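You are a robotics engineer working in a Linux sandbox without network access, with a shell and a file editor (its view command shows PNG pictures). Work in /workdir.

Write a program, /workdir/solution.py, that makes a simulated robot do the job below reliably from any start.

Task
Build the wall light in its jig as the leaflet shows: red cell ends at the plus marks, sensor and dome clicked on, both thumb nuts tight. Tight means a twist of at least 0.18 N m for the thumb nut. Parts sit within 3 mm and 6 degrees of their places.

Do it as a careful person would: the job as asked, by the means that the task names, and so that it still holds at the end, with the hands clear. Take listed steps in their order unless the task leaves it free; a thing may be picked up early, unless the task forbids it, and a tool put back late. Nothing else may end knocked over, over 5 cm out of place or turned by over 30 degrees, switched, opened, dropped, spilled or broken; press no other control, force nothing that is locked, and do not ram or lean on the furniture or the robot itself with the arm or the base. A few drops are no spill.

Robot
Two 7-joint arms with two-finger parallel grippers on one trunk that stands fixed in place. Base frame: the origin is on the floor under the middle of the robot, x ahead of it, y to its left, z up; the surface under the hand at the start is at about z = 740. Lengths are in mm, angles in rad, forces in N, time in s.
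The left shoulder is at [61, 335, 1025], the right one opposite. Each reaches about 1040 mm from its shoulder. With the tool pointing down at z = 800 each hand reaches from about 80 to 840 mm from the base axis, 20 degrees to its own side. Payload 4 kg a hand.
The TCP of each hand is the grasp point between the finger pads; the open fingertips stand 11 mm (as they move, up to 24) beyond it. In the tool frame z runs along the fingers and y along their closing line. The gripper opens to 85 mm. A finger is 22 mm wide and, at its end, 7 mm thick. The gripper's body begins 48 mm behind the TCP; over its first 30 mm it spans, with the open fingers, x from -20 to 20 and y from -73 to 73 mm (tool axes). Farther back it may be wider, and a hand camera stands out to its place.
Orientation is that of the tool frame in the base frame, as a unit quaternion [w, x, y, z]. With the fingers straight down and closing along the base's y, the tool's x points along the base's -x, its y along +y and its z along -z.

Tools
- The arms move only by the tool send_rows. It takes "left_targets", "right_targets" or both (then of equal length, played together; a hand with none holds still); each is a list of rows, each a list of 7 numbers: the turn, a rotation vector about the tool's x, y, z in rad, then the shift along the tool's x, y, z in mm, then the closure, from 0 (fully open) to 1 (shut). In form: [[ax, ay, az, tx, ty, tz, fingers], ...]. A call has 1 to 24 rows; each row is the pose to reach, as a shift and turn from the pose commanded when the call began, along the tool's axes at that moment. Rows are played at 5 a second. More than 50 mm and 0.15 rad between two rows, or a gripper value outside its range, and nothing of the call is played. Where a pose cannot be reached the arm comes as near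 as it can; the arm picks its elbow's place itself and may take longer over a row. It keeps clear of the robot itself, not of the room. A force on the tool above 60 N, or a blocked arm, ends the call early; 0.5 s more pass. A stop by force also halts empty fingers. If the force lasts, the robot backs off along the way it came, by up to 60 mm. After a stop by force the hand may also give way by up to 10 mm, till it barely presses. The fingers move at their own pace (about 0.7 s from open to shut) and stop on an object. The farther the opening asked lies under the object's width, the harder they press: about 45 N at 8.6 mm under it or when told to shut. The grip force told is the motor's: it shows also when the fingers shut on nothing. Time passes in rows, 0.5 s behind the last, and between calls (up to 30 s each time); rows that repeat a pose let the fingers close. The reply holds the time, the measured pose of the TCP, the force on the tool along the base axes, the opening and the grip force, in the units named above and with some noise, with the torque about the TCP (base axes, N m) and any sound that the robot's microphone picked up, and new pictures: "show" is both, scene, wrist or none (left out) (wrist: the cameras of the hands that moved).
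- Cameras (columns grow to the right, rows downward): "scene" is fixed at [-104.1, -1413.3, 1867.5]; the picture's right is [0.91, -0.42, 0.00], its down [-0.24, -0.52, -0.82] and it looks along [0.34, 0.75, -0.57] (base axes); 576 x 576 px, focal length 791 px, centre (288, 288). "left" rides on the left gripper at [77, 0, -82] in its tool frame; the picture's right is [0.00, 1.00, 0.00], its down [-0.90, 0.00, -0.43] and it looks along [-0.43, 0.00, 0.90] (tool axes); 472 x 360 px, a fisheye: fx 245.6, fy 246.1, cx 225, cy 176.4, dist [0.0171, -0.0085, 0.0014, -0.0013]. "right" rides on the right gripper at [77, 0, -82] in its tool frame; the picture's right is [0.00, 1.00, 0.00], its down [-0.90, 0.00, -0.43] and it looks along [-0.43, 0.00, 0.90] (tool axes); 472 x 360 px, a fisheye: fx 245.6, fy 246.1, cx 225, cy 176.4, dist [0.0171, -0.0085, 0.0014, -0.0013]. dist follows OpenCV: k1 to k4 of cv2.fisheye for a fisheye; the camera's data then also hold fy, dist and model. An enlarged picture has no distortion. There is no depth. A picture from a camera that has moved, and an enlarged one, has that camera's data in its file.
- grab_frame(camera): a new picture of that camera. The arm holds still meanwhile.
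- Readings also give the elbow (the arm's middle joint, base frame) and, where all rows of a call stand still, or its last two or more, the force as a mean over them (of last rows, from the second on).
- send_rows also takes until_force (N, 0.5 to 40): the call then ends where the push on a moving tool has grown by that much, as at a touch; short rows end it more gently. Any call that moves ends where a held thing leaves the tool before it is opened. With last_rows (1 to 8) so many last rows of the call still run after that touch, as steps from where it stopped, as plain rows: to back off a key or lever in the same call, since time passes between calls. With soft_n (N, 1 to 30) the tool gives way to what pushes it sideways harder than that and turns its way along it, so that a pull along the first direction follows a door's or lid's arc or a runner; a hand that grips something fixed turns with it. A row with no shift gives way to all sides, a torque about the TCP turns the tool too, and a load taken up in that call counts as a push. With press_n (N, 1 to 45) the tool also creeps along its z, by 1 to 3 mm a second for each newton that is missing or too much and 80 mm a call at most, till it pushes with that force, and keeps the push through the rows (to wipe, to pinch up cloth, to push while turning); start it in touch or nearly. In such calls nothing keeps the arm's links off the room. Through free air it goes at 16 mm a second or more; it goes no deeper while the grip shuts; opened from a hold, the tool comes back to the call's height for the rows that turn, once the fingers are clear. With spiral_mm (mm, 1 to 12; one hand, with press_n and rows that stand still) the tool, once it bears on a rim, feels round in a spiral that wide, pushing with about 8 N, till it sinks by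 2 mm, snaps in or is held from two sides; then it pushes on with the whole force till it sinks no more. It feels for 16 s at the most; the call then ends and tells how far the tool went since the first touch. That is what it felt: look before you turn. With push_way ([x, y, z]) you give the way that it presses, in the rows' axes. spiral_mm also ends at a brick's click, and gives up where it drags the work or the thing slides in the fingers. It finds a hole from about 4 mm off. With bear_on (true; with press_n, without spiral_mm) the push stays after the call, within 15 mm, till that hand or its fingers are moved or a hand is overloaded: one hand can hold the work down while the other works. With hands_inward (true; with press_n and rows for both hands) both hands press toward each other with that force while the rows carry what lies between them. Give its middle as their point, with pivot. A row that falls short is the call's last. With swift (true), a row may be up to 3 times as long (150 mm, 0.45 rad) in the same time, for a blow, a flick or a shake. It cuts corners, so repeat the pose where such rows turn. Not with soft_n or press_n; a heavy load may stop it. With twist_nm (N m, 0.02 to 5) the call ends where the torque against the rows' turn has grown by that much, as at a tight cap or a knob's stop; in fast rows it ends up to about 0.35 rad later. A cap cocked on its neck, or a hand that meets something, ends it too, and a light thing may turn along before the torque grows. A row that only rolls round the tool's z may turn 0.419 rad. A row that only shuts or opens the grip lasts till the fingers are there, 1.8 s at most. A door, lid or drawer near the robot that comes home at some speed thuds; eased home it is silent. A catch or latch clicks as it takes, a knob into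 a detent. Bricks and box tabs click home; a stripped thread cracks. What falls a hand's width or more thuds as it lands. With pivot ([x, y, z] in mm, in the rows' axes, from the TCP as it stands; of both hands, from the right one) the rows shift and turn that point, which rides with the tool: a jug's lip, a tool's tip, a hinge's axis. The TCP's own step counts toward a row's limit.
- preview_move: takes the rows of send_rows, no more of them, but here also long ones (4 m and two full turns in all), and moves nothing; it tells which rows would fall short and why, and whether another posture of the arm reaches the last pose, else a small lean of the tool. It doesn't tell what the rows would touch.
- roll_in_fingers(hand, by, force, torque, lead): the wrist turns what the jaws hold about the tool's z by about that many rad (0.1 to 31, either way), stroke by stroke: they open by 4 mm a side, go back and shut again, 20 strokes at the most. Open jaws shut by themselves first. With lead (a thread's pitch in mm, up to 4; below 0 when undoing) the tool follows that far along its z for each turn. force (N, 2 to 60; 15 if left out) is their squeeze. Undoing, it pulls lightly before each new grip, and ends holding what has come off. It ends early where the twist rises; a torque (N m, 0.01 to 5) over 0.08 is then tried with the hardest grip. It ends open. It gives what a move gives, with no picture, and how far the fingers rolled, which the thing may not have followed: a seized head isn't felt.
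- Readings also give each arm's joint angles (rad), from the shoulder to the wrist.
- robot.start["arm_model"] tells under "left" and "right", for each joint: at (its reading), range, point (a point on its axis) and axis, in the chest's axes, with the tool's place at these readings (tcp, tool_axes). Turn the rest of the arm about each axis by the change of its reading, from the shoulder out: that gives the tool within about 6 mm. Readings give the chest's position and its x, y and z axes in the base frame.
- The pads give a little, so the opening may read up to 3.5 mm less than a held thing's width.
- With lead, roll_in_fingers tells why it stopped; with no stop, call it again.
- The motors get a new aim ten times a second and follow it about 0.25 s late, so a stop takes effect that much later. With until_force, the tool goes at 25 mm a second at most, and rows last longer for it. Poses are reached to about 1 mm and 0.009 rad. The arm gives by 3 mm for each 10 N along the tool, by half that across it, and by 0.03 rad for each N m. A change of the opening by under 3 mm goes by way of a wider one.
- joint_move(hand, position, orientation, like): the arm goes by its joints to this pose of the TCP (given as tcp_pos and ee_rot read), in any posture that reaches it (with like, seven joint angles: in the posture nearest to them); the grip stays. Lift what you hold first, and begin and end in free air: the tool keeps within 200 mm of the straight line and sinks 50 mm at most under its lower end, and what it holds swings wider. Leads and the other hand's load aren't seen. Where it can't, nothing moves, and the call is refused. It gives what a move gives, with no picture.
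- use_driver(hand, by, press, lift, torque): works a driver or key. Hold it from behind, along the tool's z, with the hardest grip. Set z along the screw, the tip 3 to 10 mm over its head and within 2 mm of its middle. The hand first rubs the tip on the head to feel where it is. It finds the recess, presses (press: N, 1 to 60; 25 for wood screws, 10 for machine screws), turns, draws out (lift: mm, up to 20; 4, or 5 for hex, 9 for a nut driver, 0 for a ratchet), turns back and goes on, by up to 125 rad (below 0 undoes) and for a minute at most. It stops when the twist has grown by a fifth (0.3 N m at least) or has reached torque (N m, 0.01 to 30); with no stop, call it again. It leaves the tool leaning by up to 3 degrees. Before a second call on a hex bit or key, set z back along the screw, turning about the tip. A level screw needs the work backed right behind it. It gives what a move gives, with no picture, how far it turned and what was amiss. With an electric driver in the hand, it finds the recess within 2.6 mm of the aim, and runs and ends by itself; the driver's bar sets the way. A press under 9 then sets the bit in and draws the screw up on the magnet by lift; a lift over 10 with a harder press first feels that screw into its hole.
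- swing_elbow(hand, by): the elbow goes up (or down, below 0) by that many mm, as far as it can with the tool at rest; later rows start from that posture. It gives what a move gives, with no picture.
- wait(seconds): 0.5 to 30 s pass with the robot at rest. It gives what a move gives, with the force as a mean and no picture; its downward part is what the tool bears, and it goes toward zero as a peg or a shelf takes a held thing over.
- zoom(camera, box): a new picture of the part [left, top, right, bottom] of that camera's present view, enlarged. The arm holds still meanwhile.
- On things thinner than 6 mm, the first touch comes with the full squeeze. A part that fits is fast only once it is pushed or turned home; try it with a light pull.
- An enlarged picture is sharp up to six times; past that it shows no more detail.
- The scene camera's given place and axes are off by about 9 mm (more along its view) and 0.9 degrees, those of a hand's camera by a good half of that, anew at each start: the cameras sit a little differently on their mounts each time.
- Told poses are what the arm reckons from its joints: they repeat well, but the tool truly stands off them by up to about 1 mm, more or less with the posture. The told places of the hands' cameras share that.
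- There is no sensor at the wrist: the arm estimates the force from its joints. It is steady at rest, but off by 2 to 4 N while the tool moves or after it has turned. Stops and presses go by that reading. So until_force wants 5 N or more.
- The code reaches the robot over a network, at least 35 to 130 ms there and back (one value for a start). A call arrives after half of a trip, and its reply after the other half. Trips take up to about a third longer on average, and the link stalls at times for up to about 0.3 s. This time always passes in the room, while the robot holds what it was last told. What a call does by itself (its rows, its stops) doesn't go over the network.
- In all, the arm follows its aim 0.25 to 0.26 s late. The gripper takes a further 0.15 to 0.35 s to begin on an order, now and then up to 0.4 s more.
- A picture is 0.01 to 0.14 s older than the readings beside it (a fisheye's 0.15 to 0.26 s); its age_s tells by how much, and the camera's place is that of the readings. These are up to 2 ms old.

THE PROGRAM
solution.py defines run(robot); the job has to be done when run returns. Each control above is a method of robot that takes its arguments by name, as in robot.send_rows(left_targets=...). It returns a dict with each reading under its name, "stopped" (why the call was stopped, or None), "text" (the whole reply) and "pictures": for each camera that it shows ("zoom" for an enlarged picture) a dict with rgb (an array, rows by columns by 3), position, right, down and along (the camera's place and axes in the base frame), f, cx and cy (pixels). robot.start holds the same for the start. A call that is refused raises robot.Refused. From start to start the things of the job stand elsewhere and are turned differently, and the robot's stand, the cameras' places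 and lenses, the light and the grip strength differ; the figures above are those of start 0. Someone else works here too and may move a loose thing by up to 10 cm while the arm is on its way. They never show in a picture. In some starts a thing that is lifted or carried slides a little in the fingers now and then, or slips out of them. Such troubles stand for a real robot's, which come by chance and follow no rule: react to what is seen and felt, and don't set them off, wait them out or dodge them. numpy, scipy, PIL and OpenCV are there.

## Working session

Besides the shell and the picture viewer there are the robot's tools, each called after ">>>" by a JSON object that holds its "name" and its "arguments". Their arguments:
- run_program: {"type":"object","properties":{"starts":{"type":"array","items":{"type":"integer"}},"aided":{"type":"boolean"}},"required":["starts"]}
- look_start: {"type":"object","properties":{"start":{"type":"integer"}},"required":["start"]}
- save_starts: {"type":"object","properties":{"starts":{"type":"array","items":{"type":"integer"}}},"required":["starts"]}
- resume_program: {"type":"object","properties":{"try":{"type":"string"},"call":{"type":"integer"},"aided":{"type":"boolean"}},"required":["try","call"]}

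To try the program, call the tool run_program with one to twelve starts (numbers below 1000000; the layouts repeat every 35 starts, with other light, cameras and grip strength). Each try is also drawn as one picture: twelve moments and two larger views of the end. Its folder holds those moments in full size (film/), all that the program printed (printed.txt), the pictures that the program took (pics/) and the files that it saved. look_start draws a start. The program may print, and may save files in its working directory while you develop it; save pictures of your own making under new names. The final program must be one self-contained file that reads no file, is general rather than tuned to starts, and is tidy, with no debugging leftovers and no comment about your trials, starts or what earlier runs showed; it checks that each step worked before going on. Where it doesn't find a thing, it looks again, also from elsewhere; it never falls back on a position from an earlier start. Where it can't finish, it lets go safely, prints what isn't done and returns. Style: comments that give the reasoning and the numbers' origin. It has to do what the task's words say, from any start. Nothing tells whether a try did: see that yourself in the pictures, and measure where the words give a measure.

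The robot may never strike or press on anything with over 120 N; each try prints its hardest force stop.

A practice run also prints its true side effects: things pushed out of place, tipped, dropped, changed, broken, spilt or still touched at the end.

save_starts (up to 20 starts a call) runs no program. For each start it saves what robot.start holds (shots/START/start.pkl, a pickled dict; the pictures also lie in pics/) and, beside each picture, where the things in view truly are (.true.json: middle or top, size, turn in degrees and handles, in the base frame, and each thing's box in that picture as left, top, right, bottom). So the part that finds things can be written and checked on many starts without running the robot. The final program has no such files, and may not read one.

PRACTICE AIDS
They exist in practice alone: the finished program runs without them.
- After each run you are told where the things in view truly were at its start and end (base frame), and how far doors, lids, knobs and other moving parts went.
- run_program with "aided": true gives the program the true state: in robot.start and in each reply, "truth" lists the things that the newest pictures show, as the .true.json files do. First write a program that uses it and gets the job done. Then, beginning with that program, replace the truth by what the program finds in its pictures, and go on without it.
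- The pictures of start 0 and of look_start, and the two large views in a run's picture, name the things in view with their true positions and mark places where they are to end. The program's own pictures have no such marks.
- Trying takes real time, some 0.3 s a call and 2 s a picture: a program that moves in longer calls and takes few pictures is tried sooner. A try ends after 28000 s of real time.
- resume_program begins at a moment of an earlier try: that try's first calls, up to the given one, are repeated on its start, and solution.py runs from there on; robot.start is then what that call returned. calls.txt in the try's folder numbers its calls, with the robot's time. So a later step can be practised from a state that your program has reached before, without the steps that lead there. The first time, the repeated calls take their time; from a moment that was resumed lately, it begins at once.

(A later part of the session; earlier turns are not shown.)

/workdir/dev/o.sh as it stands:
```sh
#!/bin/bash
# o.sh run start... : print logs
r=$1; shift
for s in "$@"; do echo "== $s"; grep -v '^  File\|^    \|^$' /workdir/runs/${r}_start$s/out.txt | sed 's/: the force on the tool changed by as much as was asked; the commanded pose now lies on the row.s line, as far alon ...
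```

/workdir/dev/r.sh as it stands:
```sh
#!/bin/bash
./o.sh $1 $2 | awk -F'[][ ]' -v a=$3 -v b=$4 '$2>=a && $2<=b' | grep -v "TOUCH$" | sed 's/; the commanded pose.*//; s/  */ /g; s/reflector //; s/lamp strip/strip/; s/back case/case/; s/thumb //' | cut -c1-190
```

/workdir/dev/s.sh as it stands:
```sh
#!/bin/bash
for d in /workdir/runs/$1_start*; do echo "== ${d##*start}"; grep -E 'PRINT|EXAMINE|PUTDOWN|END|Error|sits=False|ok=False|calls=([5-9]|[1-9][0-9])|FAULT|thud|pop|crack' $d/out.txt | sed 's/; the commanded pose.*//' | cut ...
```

```bash
cd /workdir/src; cat 08_*.py
```

```text
# ----------------------------------------------------------------------------------------- the job

class Step(typing.NamedTuple):
    """A part, and where it sits on its carrier. `clicks` is how many parts are clicked on once it is."""
    kind: Kind
    carrier: Kind
    x: float
    z: float
    clicks: int = 0


STEPS = [Step(CASE, JIG, 0, 0),
         Step(BOARD, CASE, 104.8, 4), *[Step(CELL, CASE, x, 4) for x in BAYS],
         Step(STRIP, CASE, 0, 25),
         Step(SENSOR, STRIP, 0, 1.6, 1),
         *[Step(CUP, STRIP, x, 1.6) for x in sorted(LEDS)],
         *[Step(LENS, STRIP, x, 9.6) for x in (-65, 65)],
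         Step(HOOD, STRIP, 0, -13),
         Step(DOME, HOOD, 0, 37, 2), *[Step(NUT, HOOD, x, 37) for x in STUDS]]
PITCH = 0.8  # of an M5 thread


class Job(Bench):
    def __init__(self, robot):
        super().__init__(robot)
        self.done, self.tight = {}, set()
        self.trail = []  # where the part in hand has been
        self.disturbed = False  # whether something may have fallen on the lamp

    def seat(self, step):
        return self.carrier(step.carrier).pose @ flat(step.x, 0, step.z)

    def sits(self, thing, step):
        """Whether a thing is in its seat, with a margin to the 3 mm and 6 degrees asked, and fast if it has to be."""
        if thing.kind is not step.kind or self.call.clicks < step.clicks or step.kind is NUT and step not in self.tight:
            return False
        off = inv(nearest_alike(step.kind, self.seat(step), thing.pose)) @ thing.pose
        return norm(off[:2, 3]) < 2.5 and abs(off[2, 3]) < 2.5 and norm(turn_of(off)) < 0.085

    # ---- taking a part

    def free_spot(self, thing):
        """Poses on an empty bit of the mat in front of the jig, which both arms reach with ease."""
        kind, jig = thing.kind, self.carrier(JIG)
        yaws = (np.pi / 2, -np.pi / 2) if kind.radius > 100 else np.arange(12) * np.pi / 6
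        spots = Chart((340, -160), np.array((jig.middle[0] - 100, 140)), 10).points(self.table).reshape(-1, 3)
        outline = np.concatenate([apply(flat(yaw=yaw), kind.shape.edges[::15, 0]) for yaw in yaws])[:, :2]
        others = cKDTree(np.concatenate([other.points[:, :2] for other in self.fixed + self.loose if other is not thing]))
        room = others.query(spots[:, None, :2] + outline)[0].min(1)
        spot = spots[np.argmax(np.minimum(room, 50) - norm(spots - thing.middle, axis=1) / 50 - abs(spots[:, 1]) / 40)]
        return [flat(*spot, yaw) for yaw in yaws]

    def choose(self, step):
        """The thing to take next, how, and where to put it down if it can't go straight to its seat.
        What has fallen on the jig comes first."""
        strays = [thing for thing in self.loose if self.carrier(JIG).covers(thing.middle)]
        things = sorted(strays, key=lambda thing: thing.points[:, 2].max())[-1:]
        options = []
        for stop_over in (False, True):
            for thing in things or [thing for thing in self.loose if thing.kind is step.kind]:
                if stop_over:
                    seats = self.free_spot(thing)
                elif thing.kind is step.kind and tilt_of(thing.pose) < 0.35:
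                    seats = alike(step.kind, self.seat(step))
                else:
                    continue
                spot = seats[0][:3, 3]
                plan = plan_grip(self.arms, thing, self.relief(thing.middle, thing), seats, self.relief(spot, thing), stop_over)
                if plan:
                    doubt, detour = 10 * ramp(thing.score, 1.6, 1.2), 6 + 100 * (norm(spot - thing.middle) < 40)
                    options.append((plan.cost + doubt + detour * stop_over, thing, plan, seats if stop_over else None))
            if any(option[0] < (8 if step.kind.radius < 100 else 30) for option in options):
                break
        return min(options, key=lambda option: option[0], default=[None] * 4)[1:]

    def inspect(self, thing, plan):
        """Look at a thing from above its grip. True if it lies as planned."""
        arm, kind = plan.arm, thing.kind
        self.clear_of(arm)
        arm.asked = plan.opening
        arm.travel(raised(plan.hand, HOVER), self.table + 115)
        planned = thing.pose = plan.hand @ plan.hold.held
        view, level = arm.zoom(thing.points, 14), tilt_of(planned) < 0.03 and kind is not CELL
        turn = np.pi / kind.ways if kind in (BOARD, SENSOR) else 6 / kind.radius * bool(kind.ways)  # unsure from afar
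        if level or kind is CELL:  # a cell may lie askew on its rack
            spread, spans = (9, 9, 2, 0.003, 0.003, turn) if level else (9, 9, 4, 0, 0.1, turn), (10, 10, 0, 0, 0, turn)
        else:
            spread, spans = (2, 2, 2, 0.03, 0.03, 0.03), (3, 3, 3, 0, 0, 0)
        at, support = self.measure(view, thing, spread, spans)
        if kind.radius > 100:
            thing.pose = fit_lengthwise([arm.frame()], kind.shape, at, self.covers(thing))[0]
            at, support = self.measure(view, thing, (1, *spread[1:]), (2, 2, 0, 0, 0, 0.01))
        if support < SHOWS:
            self.mistaken.append(Thing(kind, planned))
            raise Failed(f'the {kind.name} is not where it was seen')
        thing.pose, thing.score = view.at_height(at, planned[2, 3]) if level else at, 2.5
        return norm(apply(thing.pose, kind.corners) - apply(planned, kind.corners), axis=1).max() < 7

    def reach_for(self, thing, plan):
        arm, hand = plan.arm, thing.pose @ inv(plan.hold.held)
        if not close(arm.aim, hand, np.inf, 0.1):
            arm.move(raised(hand, HOVER - 15))
        if arm.lower(hand, 9) > 3:
            arm.shunned.append(hand)
            raise Failed(f'the fingers met something above the {thing.kind.name}')
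        return hand

    def draw_nearer(self, thing, plan):
        arm, hand = plan.arm, self.reach_for(thing, plan)
        way = -unit(hand[:3, 2] * (1, 1, 0))
        arm.play([pose(way * distance) @ hand for distance in range(5, 60, 5)], until_force=8)
        thing.pose = pose(way * ((arm.pose - hand)[:3, 3] @ way - 5)) @ thing.pose  # the fingers began 5 mm behind it
        arm.move(pose(5 * UP - 6 * way) @ arm.aim)
        arm.let_go()

    def pick(self, thing, plan):
        arm, kind, hold = plan.arm, thing.kind, plan.hold
        hand = self.reach_for(thing, plan)
        arm.set_opening(hold.grip.width - 9)  # the full squeeze
        if abs(arm.width - hold.grip.width) > 4.5:
            arm.shunned.append(hand)
            raise Failed(f'the fingers closed to {arm.width:.0f} mm where the {kind.name} was')
        stray = inv(arm.pose) @ hand
        thing.pose = arm.pose @ flat(y=-stray[1, 3]) @ stray @ hold.held  # the fingers centre it
        if tilt_of(thing.pose) < 0.35:
            view = arm.zoom(thing.points, 6)
            spread = (2, 0.5, 1, 0.01 * (kind is not CELL), 0.005, 0.03 * bool(kind.ways))
            at, support = self.measure(view, thing, spread, (5, 1, 0, 0, 0, 0) if hold.proper else (9, 5, 0, 0, 0, 5 / kind.radius))
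            if support < 0.5 * SHOWS:  # it is dark between the fingers
                raise Failed(f'the {kind.name} does not show between the fingers as it should')
            thing.pose = view.at_height(at, thing.pose[2, 3])
        arm.load, arm.held = thing, inv(arm.pose) @ thing.pose

    def carry(self, arm, goal, descend=True):
        """Take the load to a goal, or to as low above it as is safe from all sides."""
        poses = plan_carry(arm, goal, self.relief(arm.pose[:3, 3] / 2 + goal[:3, 3] / 2, arm.load, 700))
        if descend or poses[-1][2, 3] < goal[2, 3]:
            poses += plumb(poses[-1], goal[2, 3])
        try:
            arm.go(poses)
        finally:
            reached = np.argmin([norm(at[:3, 3] - arm.pose[:3, 3]) for at in poses])
            self.trail += [(at @ arm.held)[:3, 3] for at in poses[:reached + 1]]
            arm.load.pose = arm.pose @ arm.held

    def put_down(self, arm, spots):
        thing, spot = arm.load, spots[0][:3, 3]
        _, hand = plan_setting(arm, thing.kind, arm.held, arm.width, arm.pose, spots, self.relief(spot, thing))
        self.carry(arm, raised(hand, 20))
        arm.lower(hand, 6, past=1)
        thing.pose = hand @ arm.held
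        arm.let_go()
        if tilt_of(thing.pose) < 0.6:  # from there it falls on its foot
            thing.pose = flat(*thing.pose[:2, 3], self.table, yaw_of(thing.pose))
        else:
            self.loose.remove(thing)
            self.search_for(thing.kind, [spot])

    # ---- seating a part

    def see_seat(self, view, step, part):
        """Measure a step's carrier, which has a little play on its own seat. Gives the view's error, as `register` does."""
        error, carrier = self.register(view, self.seat(step)[:3, 3], part), self.carrier(step.carrier)
        for below in (below for below in self.done if below.kind is step.carrier):
            middle = nearest_alike(below.kind, self.seat(below), carrier.pose)
            at, support = fit([view], below.kind.shape, middle, (0.7, 0.7, 0.3, 0, 0, 0.004), (1.3, 1.3, 0, 0, 0, 0), self.covers(carrier))
            if support > 0.6 * SHOWS:
                carrier.pose = raised(at, middle[2, 3] - at[2, 3])
        return error

    def aim(self, arm, step):
        """Bring the part near its seat and measure both from one spot, so that the errors of arm and camera
        cancel. Gives the hand's pose that seats the part."""
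        thing, kind, seat = arm.load, step.kind, self.seat(step)
        _, hand = plan_setting(arm, kind, arm.held, arm.width, arm.pose, alike(kind, seat), self.relief(seat[:3, 3], thing))
        above = raised(hand, GRIPS[kind].entry + 20)
        spot = apply(seat, [(x, y, 0) for x in np.linspace(-1, 1, 15) * (kind.radius + 10) for y in (-27, 27)])
        if kind.radius > 40:  # a long part would hide its seat, so it is held to one side
            sides = [flat((100 if kind is HOOD else 85) * side, -kind.radius / 3 * np.sign(hand[1, 0])) @ above for side in BOTH]
            self.carry(arm, min(sides, key=lambda at: arm.strain(at) + abs(at[0, 3] - arm.pose[0, 3]) / 100), False)
            views = [arm.zoom(thing.points, 8), arm.zoom(spot, 15)]
        else:
            self.carry(arm, above)
            views = [arm.zoom(np.r_[thing.points, spot], 4)]
        self.check_hold(arm, views[0], 8)
        error, seat = self.see_seat(views[-1], step, thing), self.seat(step)
        if kind is NUT:  # the stud has play in the hood's hole
            seat = fit(views, STUD.shape, seat, (0.7, 0.7, 0, 0, 0, 0), (1.5, 1.5, 0, 0, 0, 0), [(NUT.shape, thing.pose)])[0]
        return nearest_alike(kind, views[-1].at_height(error @ seat, seat[2, 3]), thing.pose) @ inv(arm.held)

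    def check_hold(self, arm, view, doubt):
        """Measure the part in the hand, whose ends may have slid by `doubt` mm. Its depth and pitch show poorly,
        so they are kept unless it clearly has."""
        thing, kind = arm.load, arm.load.kind
        roll, turn = kind is not CELL, 0.03 * bool(kind.ways)
        thing.pose = arm.pose @ arm.held @ flat(yaw=0 if kind.ways else yaw_of(inv(arm.held)))
        kept, support = self.measure(view, thing, (1, 0.5, 1, 0.005 * roll, 0.005, turn), None)
        # It can only slide along the pads and swivel between them.
        order = [0, 1, 2, 3, 4, 5] if abs(thing.pose[:3, 1] @ arm.pose[:3, 1]) > 0.7 else [1, 0, 2, 4, 3, 5]
        slid, better = self.measure(view, thing, np.take((5, 1, 5, 0.05 * roll, 0.2, turn), order),
                                    np.take((10, 1, 7, 0, doubt / (kind.radius + 15), 0), order))
        if max(support, better) < 0.8 * SHOWS:
            raise Failed(f'the {kind.name} does not show in the hand as it should')
        thing.pose = slid if better > support + 0.06 else view.at_height(kept, thing.pose[2, 3])
        arm.held = inv(arm.pose) @ thing.pose

    def insert(self, arm, step, hand, radius):
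        """Lower the part into its seat. Where it catches on a rim, lift it a little and try round about."""
        arm.move(raised(hand, arm.aim[2, 3] - hand[2, 3]))
        allowed = 8 if step.kind is NUT else 1.7  # a nut slides down the stud's tip to 6 mm above the hood
        for x, y, _ in [(0, 0, 0), (0, 0, 0), *disc(2 * radius, 0, n=6)[[0, 3, 1, 4, 2, 5]]]:
            goal = flat(x, y) @ hand
            if arm.aim[2, 3] - hand[2, 3] < GRIPS[step.kind].entry + 10:
                arm.move(raised(goal, arm.pose[2, 3] - hand[2, 3] + 2.5))
            gap = arm.lower(goal, 9 if step.clicks else 7, past=5 if step.clicks else 2)
            if arm.empty or (self.call.clicks >= step.clicks if step.clicks else gap < allowed):
                return True
        # A part that caught at one end has swivelled in the fingers: lift it well clear, and see how it hangs.
        arm.go(plumb(arm.aim, hand[2, 3] + 1.5 * GRIPS[step.kind].entry + 15, 10))
        arm.load.pose = arm.pose @ arm.held
        self.check_hold(arm, arm.zoom(arm.load.points, 20), 8 + GRIPS[step.kind].entry / 2)
        return False

    def screw(self, arm, step):
        """Run the nut down till it is tight, which takes some 38 rad. Then add a margin, as far as the pads hold."""
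        arm.load = None  # from here on it must not be lifted: the lamp would come with it
        self.tight.discard(step)
        for _ in range(6):
            why = arm.roll(31, torque=0.21, lead=PITCH)
            if 'twist' in why:
                arm.roll(0.4, torque=0.3)
                self.tight.add(step)
                return
            if 'nothing' in why:
                break
        raise Failed(f"the nut did not come tight: {why or 'it turns on and on'}")

    def look_at_seat(self, arm, thing, step):
        """Measure a part and its carrier in one close-up. True if the part shows there."""
        kind, thing.pose = step.kind, nearest_alike(step.kind, self.seat(step), thing.pose)
        view = arm.zoom(thing.points, 18)
        self.see_seat(view, step, thing)
        spread = (2, 2, 1, 0.03 * (kind is not CELL), 0.03, 0.05 * bool(kind.ways))
        thing.pose, support = self.measure(view, thing, spread, (3, 3, 1, 0, 0, 0))
        return support > SHOWS

    def place(self, arm, step):
        thing, seat = arm.load, self.seat(step)
        if step.kind is NUT and close(thing.pose, seat, 8, np.inf):  # it is on its thread, and may be cocked
            arm.load = None
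            arm.roll(-np.pi)
        elif not any(self.insert(arm, step, self.aim(arm, step), radius) for radius in (0.8, 1.6)):
            raise Failed(f'the {step.kind.name} does not go into its seat')
        self.trail.append(seat[:3, 3])
        thing.pose = arm.pose @ arm.held
        if step.kind is NUT and not (arm.load and arm.empty):
            self.screw(arm, step)
            thing.pose = self.seat(step)
        arm.let_go()
        if not self.look_at_seat(arm, thing, step):
            raise Failed(f'the {step.kind.name} does not show in its seat')

    # ---- mishaps

    def recover(self, arm, thing):
        """Set down what is still in the hand, or else look for it."""
        self.disturbed |= any(self.carrier(JIG).covers(spot, thing.kind.radius) for spot in self.trail[1:])
        if arm.load and not arm.empty:
            with contextlib.suppress(Failed):
                self.put_down(arm, self.free_spot(thing))
                return
        if arm.load and not arm.empty:
            arm.lower(raised(arm.aim, self.table - thing.points[:, 2].min()), 6)
        arm.let_go()
        self.loose.remove(thing)
        self.search_for(thing.kind, self.trail)

    def undo(self, step):
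        """Count a part as loose again, with all that lies on it."""
        thing = self.done[step]
        for other in STEPS[STEPS.index(step):]:
            upper = self.done.get(other)
            if upper and (upper.covers(thing.middle) or thing.covers(upper.middle)):
                if other in self.tight or self.call.clicks >= other.clicks > 0:
                    raise Stuck(f'the {step.kind.name} is out of place, and the {other.kind.name} is already fast')
                self.fixed.remove(upper)
                self.loose.append(self.done.pop(other))

    def review(self):
        """After a fall on the lamp, see whether the parts that lie open are still in their seats."""
        self.disturbed = False
        for step, thing in list(self.done.items()):
            above = [self.done[other] for other in STEPS[STEPS.index(step) + 1:] if other in self.done]
            if step.kind in (BOARD, CELL, CUP, LENS) and not any(other.covers(thing.middle) for other in above):
                if not (self.look_at_seat(self.look_down(thing.middle), thing, step) and self.sits(thing, step)):
                    print(f'A {step.kind.name} has left its seat.')
                    self.undo(step)
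                    self.loose.remove(thing)
                    self.search_for(step.kind, [thing.middle])

    def attempt(self, step):
        """Move one thing, toward getting this step done."""
        if self.disturbed and not any(self.carrier(JIG).covers(thing.middle) for thing in self.loose):
            self.review()
            return
        thing, plan, spots = self.choose(step)
        if not thing:
            self.loose = [thing for thing in self.loose if thing.kind is not step.kind]
            self.search_for(step.kind, [])
            return
        self.trail = [thing.middle]
        try:
            if not self.inspect(thing, plan):
                return
            if plan.hold.grip is RAKE:
                self.draw_nearer(thing, plan)
                return
            self.pick(thing, plan)
            if spots:
                self.put_down(plan.arm, spots)
            else:
                self.place(plan.arm, step)
        except Failed as trouble:
            print(f'Trying again: {trouble}.')
            self.recover(plan.arm, thing)

    def next_step(self):
        for step in STEPS:
            if step in self.done and self.call.clicks < step.clicks:
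                print(f'The {step.kind.name} has popped off.')
                self.undo(step)
            if step not in self.done:
                thing = next((thing for thing in self.loose if self.sits(thing, step)), None)
                if not thing:
                    return step
                self.loose.remove(thing)
                self.fixed.append(thing)
                self.done[step] = thing
        return None

    def build(self):
        self.survey()
        tries = dict.fromkeys(STEPS, 0)
        while step := self.next_step():
            tries[step] += 1
            if tries[step] > 14:
                raise Stuck(f'the {step.kind.name} would not go in place')
            try:
                self.attempt(step)
            except Failed as trouble:
                print(f'Trying again: {trouble}.')

    def withdraw(self):
        for arm in self.arms:
            with contextlib.suppress(Failed, Stuck):
                if arm.load:
                    self.put_down(arm, self.free_spot(arm.load))
            with contextlib.suppress(Failed):
                self.park(arm)


def run(robot):
    job = Job(robot)
    try:
        job.build()
        print('The wall light is built.')
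    except (Failed, Stuck) as trouble:
        print(f'Giving up: {trouble}. Not done:', ', '.join(step.kind.name for step in STEPS if step not in job.done))
    job.withdraw()
```

>>> {"name": "run_program", "arguments": {"starts": [18,34,26,0], "aided": true}}

```text
start 18: the program ran to its end; ended at 687 s after 297 calls; force stops 0; side effects: none; picture: runs/024_start18/film.png
truly, at the start (base frame, mm): back case middle [861.0, 332.0, 771.0], turned 75.0 degrees; light hood middle [739.0, -208.0, 761.0], turned -94.0 degrees; lamp strip middle [815.0, 40.0, 755.0], turned -90.0 degrees; lithium cell middle [459.0, 275.0, 749.0], turned -132.0 degrees; lithium cell middle [739.0, 94.0, 749.0], turned 40.0 degrees; lithium cell middle [514.0, 68.0, 749.0], turned -64.0 degrees; driver board middle [569.0, 321.0, 749.0], turned 47.0 degrees; reflector cup middle [507.0, -36.0, 748.0], turned -117.0 degrees; reflector cup middle [555.0, -336.0, 748.0], turned 111.0 degrees; reflector cup middle [601.0, -553.0, 748.0], turned -12.0 degrees; reflector cup middle [745.0, -388.0, 748.0], turned 103.0 degrees; reflector cup middle [511.0, -86.0, 748.0], turned 170.0 degrees; reflector cup middle [879.0, -391.0, 748.0], turned -123.0 degrees; triple lens middle [635.0, -303.0, 745.0], turned 138.0 degrees; triple lens middle [456.0, -151.0, 745.0], turned -3.0 degrees; sensor block middle [728.0, 268.0, 749.0], turned -31.0 degrees
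truly, at the end (base frame, mm): back case middle [633.0, -60.0, 777.0], turned -90.0 degrees; light hood middle [739.0, -208.0, 761.0], turned -94.0 degrees; lamp strip middle [815.0, 40.0, 755.0], turned -90.0 degrees; lithium cell middle [459.0, 275.0, 749.0], turned -132.0 degrees; lithium cell middle [739.0, 94.0, 749.0], turned 40.0 degrees; driver board middle [429.0, -1.0, 749.0], turned 60.0 degrees; reflector cup middle [555.0, -336.0, 748.0], turned 111.0 degrees; reflector cup middle [601.0, -553.0, 748.0], turned -12.0 degrees; reflector cup middle [745.0, -388.0, 748.0], turned 103.0 degrees; reflector cup middle [511.0, -86.0, 748.0], turned 170.0 degrees; reflector cup middle [879.0, -391.0, 748.0], turned -123.0 degrees; triple lens middle [635.0, -303.0, 745.0], turned 138.0 degrees; triple lens middle [456.0, -151.0, 745.0], turned -3.0 degrees; sensor block middle [728.0, 268.0, 749.0], turned -31.0 degrees; sensor dome middle [657.0, -413.0, 749.0], turned 83.0 degrees; thumb nut middle [647.0, 357.0, 747.0], turned -76.0 degrees

start 34: the program ran to its end; ended at 668 s after 395 calls; force stops 0; side effects: none; picture: runs/024_start34/film.png
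truly, at the start (base frame, mm): back case middle [696.0, 221.0, 771.0], turned -88.0 degrees; light hood middle [694.0, -144.0, 761.0], turned -91.0 degrees; lamp strip middle [765.0, 140.0, 755.0], turned -90.0 degrees; lithium cell middle [601.0, 370.0, 753.0], turned -160.0 degrees; lithium cell middle [558.0, 314.0, 753.0], turned 0.0 degrees; lithium cell middle [604.0, 222.0, 749.0], turned 170.0 degrees; driver board middle [831.0, 384.0, 749.0], turned 97.0 degrees; reflector cup middle [769.0, -227.0, 748.0], turned 123.0 degrees; reflector cup middle [367.0, -70.0, 748.0], turned 19.0 degrees; reflector cup middle [475.0, -240.0, 748.0], turned -70.0 degrees; reflector cup middle [586.0, -360.0, 748.0], turned -54.0 degrees; reflector cup middle [507.0, -28.0, 748.0], turned 117.0 degrees; reflector cup middle [453.0, -319.0, 748.0], turned 91.0 degrees; triple lens middle [774.0, -108.0, 745.0], turned -106.0 degrees; triple lens middle [588.0, -183.0, 745.0], turned 74.0 degrees; sensor block middle [686.0, 526.0, 749.0], turned 10.0 degrees
truly, at the end (base frame, mm): back case middle [584.0, 40.0, 777.0], turned -90.0 degrees; light hood middle [694.0, -144.0, 761.0], turned -91.0 degrees; lamp strip middle [583.0, 39.0, 774.0], turned -90.0 degrees; reflector cup middle [583.0, 104.0, 781.0], turned -178.0 degrees; reflector cup middle [367.0, -70.0, 748.0], turned 19.0 degrees; reflector cup middle [583.0, -26.0, 781.0], turned -41.0 degrees; reflector cup middle [583.0, 5.0, 781.0], turned -55.0 degrees; reflector cup middle [583.0, 73.0, 781.0], turned 100.0 degrees; reflector cup middle [583.0, -57.0, 781.0], turned 119.0 degrees; triple lens middle [774.0, -108.0, 745.0], turned -106.0 degrees; triple lens middle [588.0, -183.0, 745.0],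 turned 74.0 degrees; sensor block middle [583.0, 39.0, 782.0], turned 0.0 degrees; sensor dome middle [707.0, -454.0, 749.0], turned -92.0 degrees; thumb nut middle [697.0, 417.0, 747.0], turned 46.0 degrees; thumb nut middle [523.0, -372.0, 747.0], turned -83.0 degrees; lower shell middle [563.0, -641.0, 751.0], turned -90.0 degrees

start 26: the program ran to its end; ended at 516 s after 294 calls; force stops 0; side effects: none; picture: runs/024_start26/film.png
truly, at the start (base frame, mm): back case middle [677.0, 307.0, 771.0], turned -82.0 degrees; light hood middle [693.0, -31.0, 761.0], turned -93.0 degrees; lamp strip middle [765.0, 240.0, 755.0], turned -90.0 degrees; lithium cell middle [619.0, 540.0, 749.0], turned 12.0 degrees; lithium cell middle [558.0, 414.0, 753.0], turned 0.0 degrees; lithium cell middle [558.0, 366.0, 753.0], turned 0.0 degrees; driver board middle [862.0, 423.0, 749.0], turned -98.0 degrees; reflector cup middle [447.0, 19.0, 748.0], turned 39.0 degrees; reflector cup middle [710.0, -297.0, 748.0], turned -151.0 degrees; reflector cup middle [624.0, -121.0, 748.0], turned 24.0 degrees; reflector cup middle [404.0, -38.0, 748.0], turned 107.0 degrees; reflector cup middle [347.0, -75.0, 748.0], turned 51.0 degrees; reflector cup middle [787.0, -109.0, 748.0], turned -165.0 degrees; triple lens middle [784.0, 37.0, 745.0], turned -81.0 degrees; triple lens middle [764.0, -300.0, 745.0], turned 91.0 degrees; sensor block middle [700.0, 638.0, 749.0], turned -56.0 degrees
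truly, at the end (base frame, mm): back case middle [583.0, 140.0, 777.0], turned -90.0 degrees; light hood middle [583.0, 140.0, 779.0], turned -90.0 degrees; lamp strip middle [583.0, 139.0, 774.0], turned -90.0 degrees; lithium cell middle [583.0, 223.0, 759.0], turned -90.0 degrees; lithium cell middle [582.0, 153.0, 759.0], turned -90.0 degrees; lithium cell middle [582.0, 84.0, 759.0], turned -90.0 degrees; driver board middle [583.0, 35.0, 759.0], turned -90.0 degrees; triple lens middle [584.0, 74.0, 786.0], turned -90.0 degrees; triple lens middle [583.0, 204.0, 786.0], turned 90.0 degrees; sensor dome middle [583.0, 140.0, 805.0], turned 60.0 degrees; thumb nut middle [583.0, 13.0, 808.0], turned -151.0 degrees; thumb nut middle [582.0, 267.0, 808.0], turned 157.0 degrees; lower shell middle [563.0, -541.0, 751.0], turned -90.0 degrees; plug block middle [643.0, -470.0, 750.0], turned -90.0 degrees; torch battery middle [648.0, -540.0, 752.0], turned -90.0 degrees

start 0: the program ran to its end; ended at 551 s after 350 calls; force stops 0; side effects: none; picture: runs/024_start0/film.png
truly, at the start (base frame, mm): back case middle [540.0, 354.0, 771.0], turned -172.0 degrees; light hood middle [621.0, -162.0, 761.0], turned 94.0 degrees; lamp strip middle [715.0, 40.0, 755.0], turned -90.0 degrees; lithium cell middle [448.0, 264.0, 752.0], turned -6.0 degrees; lithium cell middle [335.0, 121.0, 749.0], turned -101.0 degrees; lithium cell middle [502.0, 125.0, 749.0], turned -23.0 degrees; driver board middle [428.0, 71.0, 749.0], turned -73.0 degrees; reflector cup middle [381.0, -140.0, 748.0], turned -136.0 degrees; reflector cup middle [406.0, -336.0, 748.0], turned -172.0 degrees; reflector cup middle [444.0, -424.0, 748.0], turned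 35.0 degrees; reflector cup middle [377.0, -77.0, 748.0], turned -151.0 degrees; reflector cup middle [453.0, -118.0, 748.0], turned -147.0 degrees; reflector cup middle [306.0, -114.0, 748.0], turned -46.0 degrees; triple lens middle [714.0, -196.0, 745.0], turned -86.0 degrees; triple lens middle [849.0, -365.0, 745.0], turned 91.0 degrees; sensor block middle [627.0, 102.0, 749.0], turned -118.0 degrees
truly, at the end (base frame, mm): back case middle [534.0, -60.0, 777.0], turned -90.0 degrees; light hood middle [533.0, -60.0, 779.0], turned 90.0 degrees; lamp strip middle [534.0, -60.0, 774.0], turned -90.0 degrees; lithium cell middle [533.0, -116.0, 759.0], turned -90.0 degrees; lithium cell middle [534.0, -47.0, 759.0], turned -90.0 degrees; lithium cell middle [534.0, 22.0, 759.0], turned -90.0 degrees; driver board middle [534.0, -164.0, 759.0], turned -90.0 degrees; reflector cup middle [534.0, 5.0, 781.0], turned -121.0 degrees; reflector cup middle [534.0, -156.0, 781.0], turned -80.0 degrees; triple lens middle [535.0, 4.0, 786.0], turned -90.0 degrees; triple lens middle [534.0, -125.0, 786.0], turned 90.0 degrees; sensor block middle [534.0, -60.0, 782.0], turned -90.0 degrees; sensor dome middle [533.0, -60.0, 805.0], turned 127.0 degrees; thumb nut middle [533.0, 67.0, 808.0], turned -159.0 degrees; thumb nut middle [534.0, -187.0, 808.0], turned -27.0 degrees; plug block middle [593.0, -670.0, 750.0], turned -90.0 degrees
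```

```bash
cd /workdir/dev; ./s.sh 024 40
```

```text
== 0
[98 165] INSERT lamp strip ok=True calls=10
[183 295] EXAMINE#0 v64 reflector cup [ 453. -118.  748.] -> [ 453.5 -118.8  748. ] tilt=0 m=0.99 cpu=2
[211 339] PRINT Trying again: the fingers met something above the lens.
[219 349] EXAMINE#1 v77 lens [ 850. -365.  748.] -> [ 848.9 -365.6  745.2] tilt=0 m=1.25 cpu=7
[286 456] INSERT dome ok=False calls=18
[306 480] INSERT dome ok=False calls=18
[306 480] PRINT Trying again: the dome does not go into its seat.
[306 480] PUTDOWN [420.   0. 740.]
[349 548] PRINT The wall light is built.
[350 551] END real 1064 cpu 46
== 18
[13 32] PUTDOWN [390.  60. 740.]
[38 78] PUTDOWN [430.   0. 740.]
[50 103] PRINT Trying again: the right arm did not arrive: it fell short.
[65 125] EXAMINE#0 v22 driver board [633.  65. 746.] -> [623.7  35.2 757.5] tilt=115 m=0.81 cpu=17
[67 149] PRINT Trying again: the driver board is not where it was seen.
[75 160] EXAMINE#1 v26 driver board [624.  35. 758.] -> [619.1  13.2 752.8] tilt=114 m=0.92 cpu=16
[79 189] PRINT Trying again: the right arm did not arrive: it fell short.
[95 212] EXAMINE#2 v28 driver board [633.  65. 746.] -> [619.   32.5 749.6] tilt=115 m=0.94 cpu=16
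[97 236] PRINT Trying again: the driver board is not where it was seen.
[105 246] EXAMINE#3 v32 driver board [619.  33. 750.] -> None cpu=15
[110 269] EXAMINE#4 v34 driver board [425.  -0. 748.] -> [429.8  -0.4 749. ] tilt=0 m=1.62 cpu=15
[114 296] PRINT Trying again: the right arm did not arrive: it fell short.
[142 333] EXAMINE#5 v38 driver board [633.  65. 746.] -> None cpu=16
[152 366] EXAMINE#6 v40 driver board [ 633. -135.  746.] -> [ 607.8 -110.1  770.2] tilt=74 m=1.14 cpu=16
[154 387] PRINT Trying again: the right arm did not arrive: it fell short.
[164 400] EXAMINE#7 v43 driver board [ 608. -110.  770.] -> None cpu=16
[188 441] EXAMINE#8 v47 driver board [ 633. -135.  746.] -> [ 624.2 -118.4  774.9] tilt=105 m=1.08 cpu=16
[192 468] PRINT Trying again: the driver board is not where it was seen.
[205 488] EXAMINE#9 v51 driver board [ 624. -118.  775.] -> None cpu=16
[227 530] EXAMINE#10 v55 driver board [ 633. -185.  746.] -> None cpu=18
[238 566] EXAMINE#11 v57 driver board [633.  65. 746.] -> None cpu=17
[266 629] EXAMINE#12 v63 driver board [ 693. -668.  748.] -> None cpu=16
[296 683] PRINT Giving up: a driver board is nowhere to be seen. Not done: driver board, cell, cell, cell, lamp strip, sensor, reflector cup, reflector cup, reflector cup
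[297 687] END real 986 cpu 242
== 26
[25 48] PUTDOWN [460. 110. 740.]
[96 168] INSERT lamp strip ok=True calls=8
[253 440] PUTDOWN [470.   0. 740.]
[275 482] PUTDOWN [470.   0. 740.]
[292 512] PRINT The wall light is built.
[294 516] END real 889 cpu 36
== 34
[25 48] PUTDOWN [430.  10. 740.]
[159 282] PRINT Trying again: the fingers closed to 18 mm where the reflector cup was.
[167 291] EXAMINE#0 v59 reflector cup [484.  36. 748.] -> [483.8  35.5 748. ] tilt=0 m=1.05 cpu=2
[200 349] PRINT Trying again: the reflector cup is not where it was seen.
[208 359] EXAMINE#1 v71 reflector cup [ 640. -572.  748.] -> None cpu=2
[216 372] EXAMINE#2 v73 reflector cup [ 646. -647.  748.] -> None cpu=2
[222 380] EXAMINE#3 v75 reflector cup [ 647. -711.  748.] -> None cpu=2
[226 386] EXAMINE#4 v77 reflector cup [ 712. -705.  748.] -> None cpu=1
[230 394] EXAMINE#5 v79 reflector cup [583. -87. 746.] -> None cpu=2
[234 400] EXAMINE#6 v81 reflector cup [584. -37. 746.] -> None cpu=2
[238 406] EXAMINE#7 v83 reflector cup [584.  13. 746.] -> None cpu=2
[247 422] EXAMINE#8 v85 reflector cup [584.  63. 746.] -> None cpu=2
[251 428] EXAMINE#9 v87 reflector cup [584. 113. 746.] -> None cpu=2
[257 438] EXAMINE#10 v89 reflector cup [584. 163. 746.] -> None cpu=2
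[266 453] EXAMINE#11 v92 reflector cup [ 872. -672.  748.] -> None cpu=2
[275 470] EXAMINE#12 v96 reflector cup [768.  29. 748.] -> [762.8  60.9 752. ] tilt=77 m=0.81 cpu=2
[278 480] PRINT Trying again: the reflector cup is not where it was seen.
[286 490] EXAMINE#13 v100 reflector cup [584.  63. 746.] -> None cpu=2
[290 496] EXAMINE#14 v102 reflector cup [584.  13. 746.] -> None cpu=2
[294 502] EXAMINE#15 v104 reflector cup [584. 113. 746.] -> None cpu=2
[298 508] EXAMINE#16 v106 reflector cup [584. -37. 746.] -> None cpu=2
[302 515] EXAMINE#17 v108 reflector cup [584. 163. 746.] -> None cpu=2
[311 530] EXAMINE#18 v110 reflector cup [583. -87. 746.] -> None cpu=2
[317 539] EXAMINE#19 v113 reflector cup [728. -78. 748.] -> None cpu=2
[329 558] EXAMINE#20 v116 reflector cup [701. 413. 748.] -> None cpu=2
[343 582] EXAMINE#21 v120 reflector cup [ 238. -172.  748.] -> None cpu=2
[362 612] EXAMINE#22 v126 reflector cup [ 639. -571.  748.] -> None cpu=2
[368 619] EXAMINE#23 v128 reflector cup [ 872. -671.  748.] -> None cpu=2
[379 638] EXAMINE#24 v132 reflector cup [ 234. -224.  748.] -> None cpu=2
[387 652] EXAMINE#25 v134 reflector cup [ 550. -651.  748.] -> None cpu=2
[393 663] EXAMINE#26 v136 reflector cup [ 236. -669.  748.] -> None cpu=2
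[393 663] PRINT Giving up: a reflector cup is nowhere to be seen. Not done: reflector cup, lens, lens, hood, dome, thumb nut, thumb nut
[395 668] END real 1062 cpu 75
```

```bash
cd /workdir/dev; ./r.sh 024 18 36 68 | grep -v "stops so far"; echo; ./r.sh 024 18 110 116| grep -v "stops so far"; cat tr.py
```

```text
[36 77] lowered err=[-0. -0.2 -0.6] [-3 -4 -2] F=[-0.8 -0.9 0.7]
[38 78] fit#10 v20 driver board m=0.46 d=[-0.18 -0.1 -0.06] [ 1 0 -1] z=739.9
[38 78] gripped w=13.9 dheld=[0.02 0.06 0.68] [6 1 1] F=[-1.4 -0.6 0.5]
[38 78] PUTDOWN [430. 0. 740.]
[40 85] lowered err=[-0.1 -0. 0. ] [2 3 3] F=[-0.7 1.2 2.9]
[42 88] STEP 1 driver board
[42 88] PICK driver board [430. -0. 749.] tilt=0 right cost=5.3 open=32 lean=[-0. -0. 0.] yaw=60
[45 94] elbow [ 163. 511.1 1390.1] -> [ 174.1 429. 1418.1]
[47 97] elbow [ 174.1 429. 1418.1] -> [ 174.1 429. 1418.1]
[48 101] > send_rows {'swift': True} right hand out of reach, approached as far as the arm can: row 9 (row 9: joint 1 at its end (1 is at the shoulder); short by 37.0 mm and 0.07 rad)
[49 102] > swing_elbow {'hand': 'right', 'by': 175.5696057403752} right hand out of reach, approached as far as the arm can: row 1
[49 102] elbow [ 443.2 -348.9 1198. ] -> [ 440. -348. 1203.8]
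[50 103] > send_rows {} right hand out of reach, approached as far as the arm can: row 1 (row 1: joint 1 at its end (1 is at the shoulder); short by 23.0 mm and 0.035 rad)
[50 103] PRINT Trying again: the right arm did not arrive: it fell short.
[53 107] > send_rows {'swift': True} right hand out of reach, approached as far as the arm can: row 2 (row 2: joint 1 at its end (1 is at the shoulder); short by 28.0 mm and 0.192 rad)
[54 108] > swing_elbow {'hand': 'right', 'by': 148.65076394421362} right hand out of reach, approached as far as the arm can: row 1
[54 108] elbow [ 422. -347.1 1239. ] -> [ 419.1 -345.9 1244.1]
[55 109] > send_rows {'swift': True} right hand out of reach, approached as far as the arm can: row 2 (row 2: joint 1 at its end (1 is at the shoulder); short by 24.0 mm and 0.209 rad)
[56 110] > swing_elbow {'hand': 'right', 'by': 169.83093845135613} right hand out of reach, approached as far as the arm can: row 1
[56 110] elbow [ 434. -349. 1216.1] -> [ 420.1 -347. 1243.1]
[58 112] > send_rows {'swift': True} right hand out of reach, approached as far as the arm can: row 2 (row 2: joint 1 at its end (1 is at the shoulder); short by 38.0 mm and 0.017 rad)
[59 113] > swing_elbow {'hand': 'right', 'by': 147.6665201371161} right hand out of reach, approached as far as the arm can: row 1
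[59 113] elbow [ 425.1 -347.1 1234.1] -> [ 422.1 -347. 1238.9]
[61 119] elbow [ 191. -661.1 1249.1] -> [ 174. -431.9 1416.9]
[65 125] EXAMINE#0 v22 driver board [633. 65. 746.] -> [623.7 35.2 757.5] tilt=115 m=0.81 cpu=17
[65 125] STEP 1 driver board
[65 125] PICK driver board [624. 35. 758.] tilt=115 left cost=59.8 open=32 lean=[ -0. -100. 0.] yaw=2
[67 149] fit#11 v23 driver board m=0.09 d=[-0.34 3.4 0.75] [-24 -20 4] z=761.0
[67 149] PRINT Trying again: the driver board is not where it was seen.

[110 269] EXAMINE#4 v34 driver board [425. -0. 748.] -> [429.8 -0.4 749. ] tilt=0 m=1.62 cpu=15
[110 269] STEP 1 driver board
[110 269] PICK driver board [430. -0. 749.] tilt=0 right cost=7.4 open=32 lean=[-0. -0. 0.] yaw=-119
[113 295] > send_rows {'swift': True} right hand out of reach, approached as far as the arm can: row 8 (row 8: joint 1, 7 at its end (1 is at the shoulder); short by 12.0 mm and 0.07 rad)
[114 296] > swing_elbow {'hand': 'right', 'by': 69.09909292761745} right hand out of reach, approached as far as the arm can: row 1
[114 296] elbow [ 366.1 -341.1 1314. ] -> [ 366.1 -341.1 1314. ]
[114 296] PRINT Trying again: the right arm did not arrive: it fell short.
from tools import log
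import sys
L=log(sys.argv[1]); a,b=map(int,sys.argv[2:4]); last={}
for i in range(a,b+1):
    n,k,r=L['calls'][i-1]; o=[]
    for t in r.get('truth',[]):
        if any(w in t['name'] for w in sys.argv[4:]):
            s=f"{t['name'].split()[-1]}{[int(x) for x in t['centre']]}y{t['yaw']:.0f}t{t.get('tilt')}"
            if s not in last: o.append(s); last[s]=1
    if o: print(i,' '.join(o))
```

```bash
cd /workdir/dev; grep SURVEY ../runs/024_start34/out.txt; ./r.sh 024 34 155 168 | grep -v "stops so far"; ./r.sh 024 34 196 210 | grep -v "stops so far"; echo; ./r.sh 024 0 205 222| grep -v "stops so far"; ./r.sh 024 0 262 325| grep -v "stops so far"
```

```text
[5 6] SURVEY 740.0 jig(584,38)2.0 rack(560,313)1.8 case(698,219)1.9 board(831,382)2.0 cell(606,220)1.9 cell(602,371)1.7 cell(557,314)1.7 strip(766,138)2.2 sensor(687,525)2.0 cup(453,-319)1.9 cup(508,-29)1.9 cup(474,-241)1.9 cup(584,-361)1.6 cup(769,-230)1.6 cup(641,-577)1.3 lens(588,-184)2.3 lens(774,-111)2.1 hood(694,-147)2.2 nut(522,-372)1.9 nut(367,-71)1.9 dome(706,-455)1.7
[157 277] fit#54 v56 cup m=0.76 d=[-0.89 -0.13 -0.1 ] [0 0 0] z=739.9
[158 280] lowered err=[ 0.2 -0.5 0.2] [-1 6 -1] F=[-0.5 0.5 0.4]
[159 282] PRINT Trying again: the fingers closed to 18 mm where the cup was.
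[167 291] EXAMINE#0 v59 cup [484. 36. 748.] -> [483.8 35.5 748. ] tilt=0 m=1.05 cpu=2
[167 291] STEP 10 cup
[167 291] PICK cup [484. 35. 748.] tilt=0 left cost=0.5 open=45 lean=[-0. -0. 0.] yaw=94
[196 341] reg v67 err=[-1.3 1.1 0.4] -2 m=0.58
[196 341] carrier d=[ 0.14 -0.04 0. ] [0 0 0] m=0.68
[196 341] fit#64 v67 cup m=0.74 d=[-0.29 0.16 0.23] [-3 5 0] z=772.6
[196 341] SEAT cup shows=True sits=True off=[-0.44 0.16 0.23] [-3 5 0]
[196 341] STEP 12 cup
[196 341] PICK cup [ 641. -577. 748.] tilt=0 right cost=2.3 open=45 lean=[-0. -6. 0.] yaw=75
[198 346] elbow [ 342.9 -439.9 1316. ] -> [ 342.9 -439.9 1316. ]
[200 349] fit#65 v68 cup m=0.14 d=[ 8.56 0.61 -0.63] [0 0 0] z=739.4
[200 349] PRINT Trying again: the cup is not where it was seen.
[208 359] EXAMINE#1 v71 cup [ 640. -572. 748.] -> None cpu=2

[205 330] lowered err=[0.5 0.2 0.3] [-2 -4 -4] F=[-1.2 -1.3 4.7]
[205 330] INSERT lens ok=True calls=2
[208 333] reg v73 err=[0.3 0.1 0.7] 1 m=0.61
[208 333] carrier d=[-0.38 -0.09 0. ] [0 0 0] m=0.76
[208 333] fit#71 v73 lens m=0.64 d=[-0.23 -1. 0.74] [ 0 -2 -1] z=781.1
[208 333] SEAT lens shows=True sits=True off=[-0.61 -1.09 0.74] [ 0 -2 -1]
[208 333] STEP 14 lens
[208 333] PICK lens [ 849. -365. 745.] tilt=0 right cost=11.9 open=43 lean=[23. -0. 0.] yaw=2
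[210 337] fit#72 v74 lens m=0.72 d=[-0. 0.89 0.77] [0 0 2] z=740.8
[211 339] lowered err=[-0.3 -0.5 27.7] [ 2 1 -1] F=[1. 0.1 0.1]
[211 339] PRINT Trying again: the fingers met something above the lens.
[219 349] EXAMINE#1 v77 lens [ 850. -365. 748.] -> [ 848.9 -365.6 745.2] tilt=0 m=1.25 cpu=7
[219 349] STEP 14 lens
[219 349] PICK lens [ 849. -366. 745.] tilt=0 right cost=16.6 open=43 lean=[23. -0. 0.] yaw=1
[222 361] fit#73 v78 lens m=0.71 d=[-0. 0.63 0.37] [0 0 8] z=740.4
[263 425] fit#85 v90 dome m=0.84 d=[ 0.47 -0.38 -0.17] [0 0 0] z=739.8
[264 428] lowered err=[ 0.1 -0.2 -0.5] [-1 2 0] F=[ 1.6 -0.2 -0.4]
[266 430] fit#86 v91 dome m=0.48 d=[-0.66 0.09 0.45] [1 0 0] z=740.5
[266 430] gripped w=26.0 dheld=[-0.75 0.03 0.42] [-1 -1 0] F=[ 1.2 -1. -0.1]
[268 434] fit#87 v92 dome m=0.50 d=[ 0.35 -0.02 0.48] [0 0 0] z=818.4
[268 434] fit#88 v92 dome m=0.62 d=[0.03 0.18 1.12] [ 36 114 0] z=819.0
[268 434] hold d=[0.03 0.18 1.12] [ 36 114 -2]
[268 434] reg v92 err=[ 0.6 -0.2 0.1] -0 m=0.60
[268 434] carrier d=[0.22 0.02 0.42] [-1 -3 -1] m=0.60
[270 438] lowered err=[ 0.1 -0.2 1.3] [-4 3 1] F=[-0.7 -1.3 1.7]
[272 440] lowered err=[0.4 0.2 1.3] [-4 3 1] F=[-1.1 -1.9 1.5]
[274 443] lowered err=[0.3 0.6 1.4] [-4 3 1] F=[-0.4 0.5 0.5]
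[276 445] lowered err=[0.5 0.7 1.5] [-4 3 1] F=[ 0.9 -0.5 2.6]
[278 448] lowered err=[0.4 0.5 1.3] [-4 3 1] F=[-0.5 0.8 2.4]
[280 450] lowered err=[-0.3 0.6 1.5] [-4 3 1] F=[-1.4 -0.7 1.9]
[282 452] lowered err=[0.3 0.1 1.4] [-4 3 1] F=[-0.7 1.1 2.2]
[284 455] lowered err=[0.7 0.4 1.5] [-4 3 1] F=[-0.6 0.3 1.9]
[286 456] fit#89 v93 dome m=0.58 d=[ 0. -0. 0.03] [0 0 0] z=815.5
[286 456] fit#90 v93 dome m=0.61 d=[0.11 0.12 0.08] [ 20 -10 0] z=815.6
[286 456] hold d=[-0.01 -0. -0. ] [0 0 0]
[286 456] INSERT dome ok=False calls=18
[288 458] fit#91 v94 dome m=0.57 d=[-0.04 0.01 -0.03] [0 0 0] z=818.2
[288 458] fit#92 v94 dome m=0.62 d=[0.09 0.15 0.08] [20 -8 0] z=818.3
[288 458] hold d=[-0.02 0.01 -0. ] [0 0 0]
[288 458] reg v94 err=[ 1.2 -0.2 0.5] -1 m=0.57
[288 458] carrier d=[-0.01 -0. 0. ] [0 0 0] m=0.56
[290 462] lowered err=[0.5 0. 1.3] [-5 5 0] F=[-0.3 1.5 2. ]
[292 464] lowered err=[0.4 0. 1.5] [-4 3 0] F=[-0.1 -0.5 2. ]
[294 466] lowered err=[-0.5 0.1 1.6] [-6 9 0] F=[-2.7 -0.5 1.1]
[296 469] lowered err=[0.8 0.3 1.6] [ 1 -4 0] F=[0.7 0.1 2.8]
[298 471] lowered err=[-0.3 -0.2 1.3] [-4 1 0] F=[-0.3 -0.5 1.5]
[300 474] lowered err=[0.3 1. 1.4] [-2 -1 0] F=[-0.1 -1.1 2.1]
[302 476] lowered err=[1. 0.4 1.5] [-5 -1 0] F=[-0.2 -0.1 2.9]
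[304 478] lowered err=[0.4 1.1 2.2] [-2 2 0] F=[-1.3 1.6 1.5]
[306 480] fit#93 v95 dome m=0.63 d=[0.06 0.01 0.08] [0 0 0] z=816.3
[306 480] fit#94 v95 dome m=0.65 d=[0.16 0.12 0.13] [ 18 -10 0] z=816.3
[306 480] hold d=[0.01 0.01 0. ] [0 0 0]
[306 480] INSERT dome ok=False calls=18
[306 480] PRINT Trying again: the dome does not go into its seat.
[306 480] PUTDOWN [420. 0. 740.]
[308 485] lowered err=[0.7 0.6 0.8] [-5 0 -4] F=[-0.9 -0.4 4.5]
[310 488] STEP 16 dome
[310 488] STEP 16 dome
[310 488] PICK dome [420. 0. 749.] tilt=0 right cost=1.7 open=44 lean=[-0. -0. 0.] yaw=90
[312 491] fit#95 v96 dome m=0.84 d=[ 0.31 0.6 -0.45] [0 0 0] z=739.5
[313 494] lowered err=[ 0.8 -0.5 -0.4] [ 1 -4 1] F=[-0.3 -0.7 -0.2]
[315 495] fit#96 v97 dome m=0.54 d=[-0.4 0.01 -0.09] [0 0 0] z=739.9
[315 495] gripped w=26.0 dheld=[-0.1 0.09 0.22] [ 2 -3 -1] F=[-0.5 -0.3 -0.2]
[317 498] fit#97 v98 dome m=0.63 d=[0.13 0.04 0.25] [0 0 0] z=819.5
[317 498] fit#98 v98 dome m=0.66 d=[ 0.05 -0.15 0.39] [-26 22 0] z=819.6
[317 498] hold d=[-0.07 0.03 0. ] [0 0 0]
[317 498] reg v98 err=[ 1.3 -0.2 0.1] -0 m=0.61
[317 498] carrier d=[-0.04 -0.02 0. ] [0 0 0] m=0.60
[319 502] > send_rows {'until_force': 9} heard: snap
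[319 502] lowered err=[-0.3 0.1 -0.6] [-2 3 1] F=[-0.1 -1.2 7.6]
[319 502] INSERT dome ok=True calls=2
[322 505] reg v99 err=[-0. -0.2 0.5] 3 m=0.69
[322 505] carrier d=[-0.02 0.02 0. ] [0 0 0] m=0.69
[322 505] fit#99 v99 dome m=0.72 d=[ 0.18 0.06 -0.05] [0 0 0] z=794.8
[322 505] SEAT dome shows=True sits=True off=[ 0.2 0.03 -0.05] [0 0 0]
[322 505] STEP 17 nut
[322 505] PICK nut [592. 247. 747.] tilt=0 left cost=0.5 open=43 lean=[-0. -0. 0.] yaw=-15
[325 512] fit#100 v100 nut m=0.66 d=[-0.07 0.35 0.42] [0 0 0] z=740.4
```

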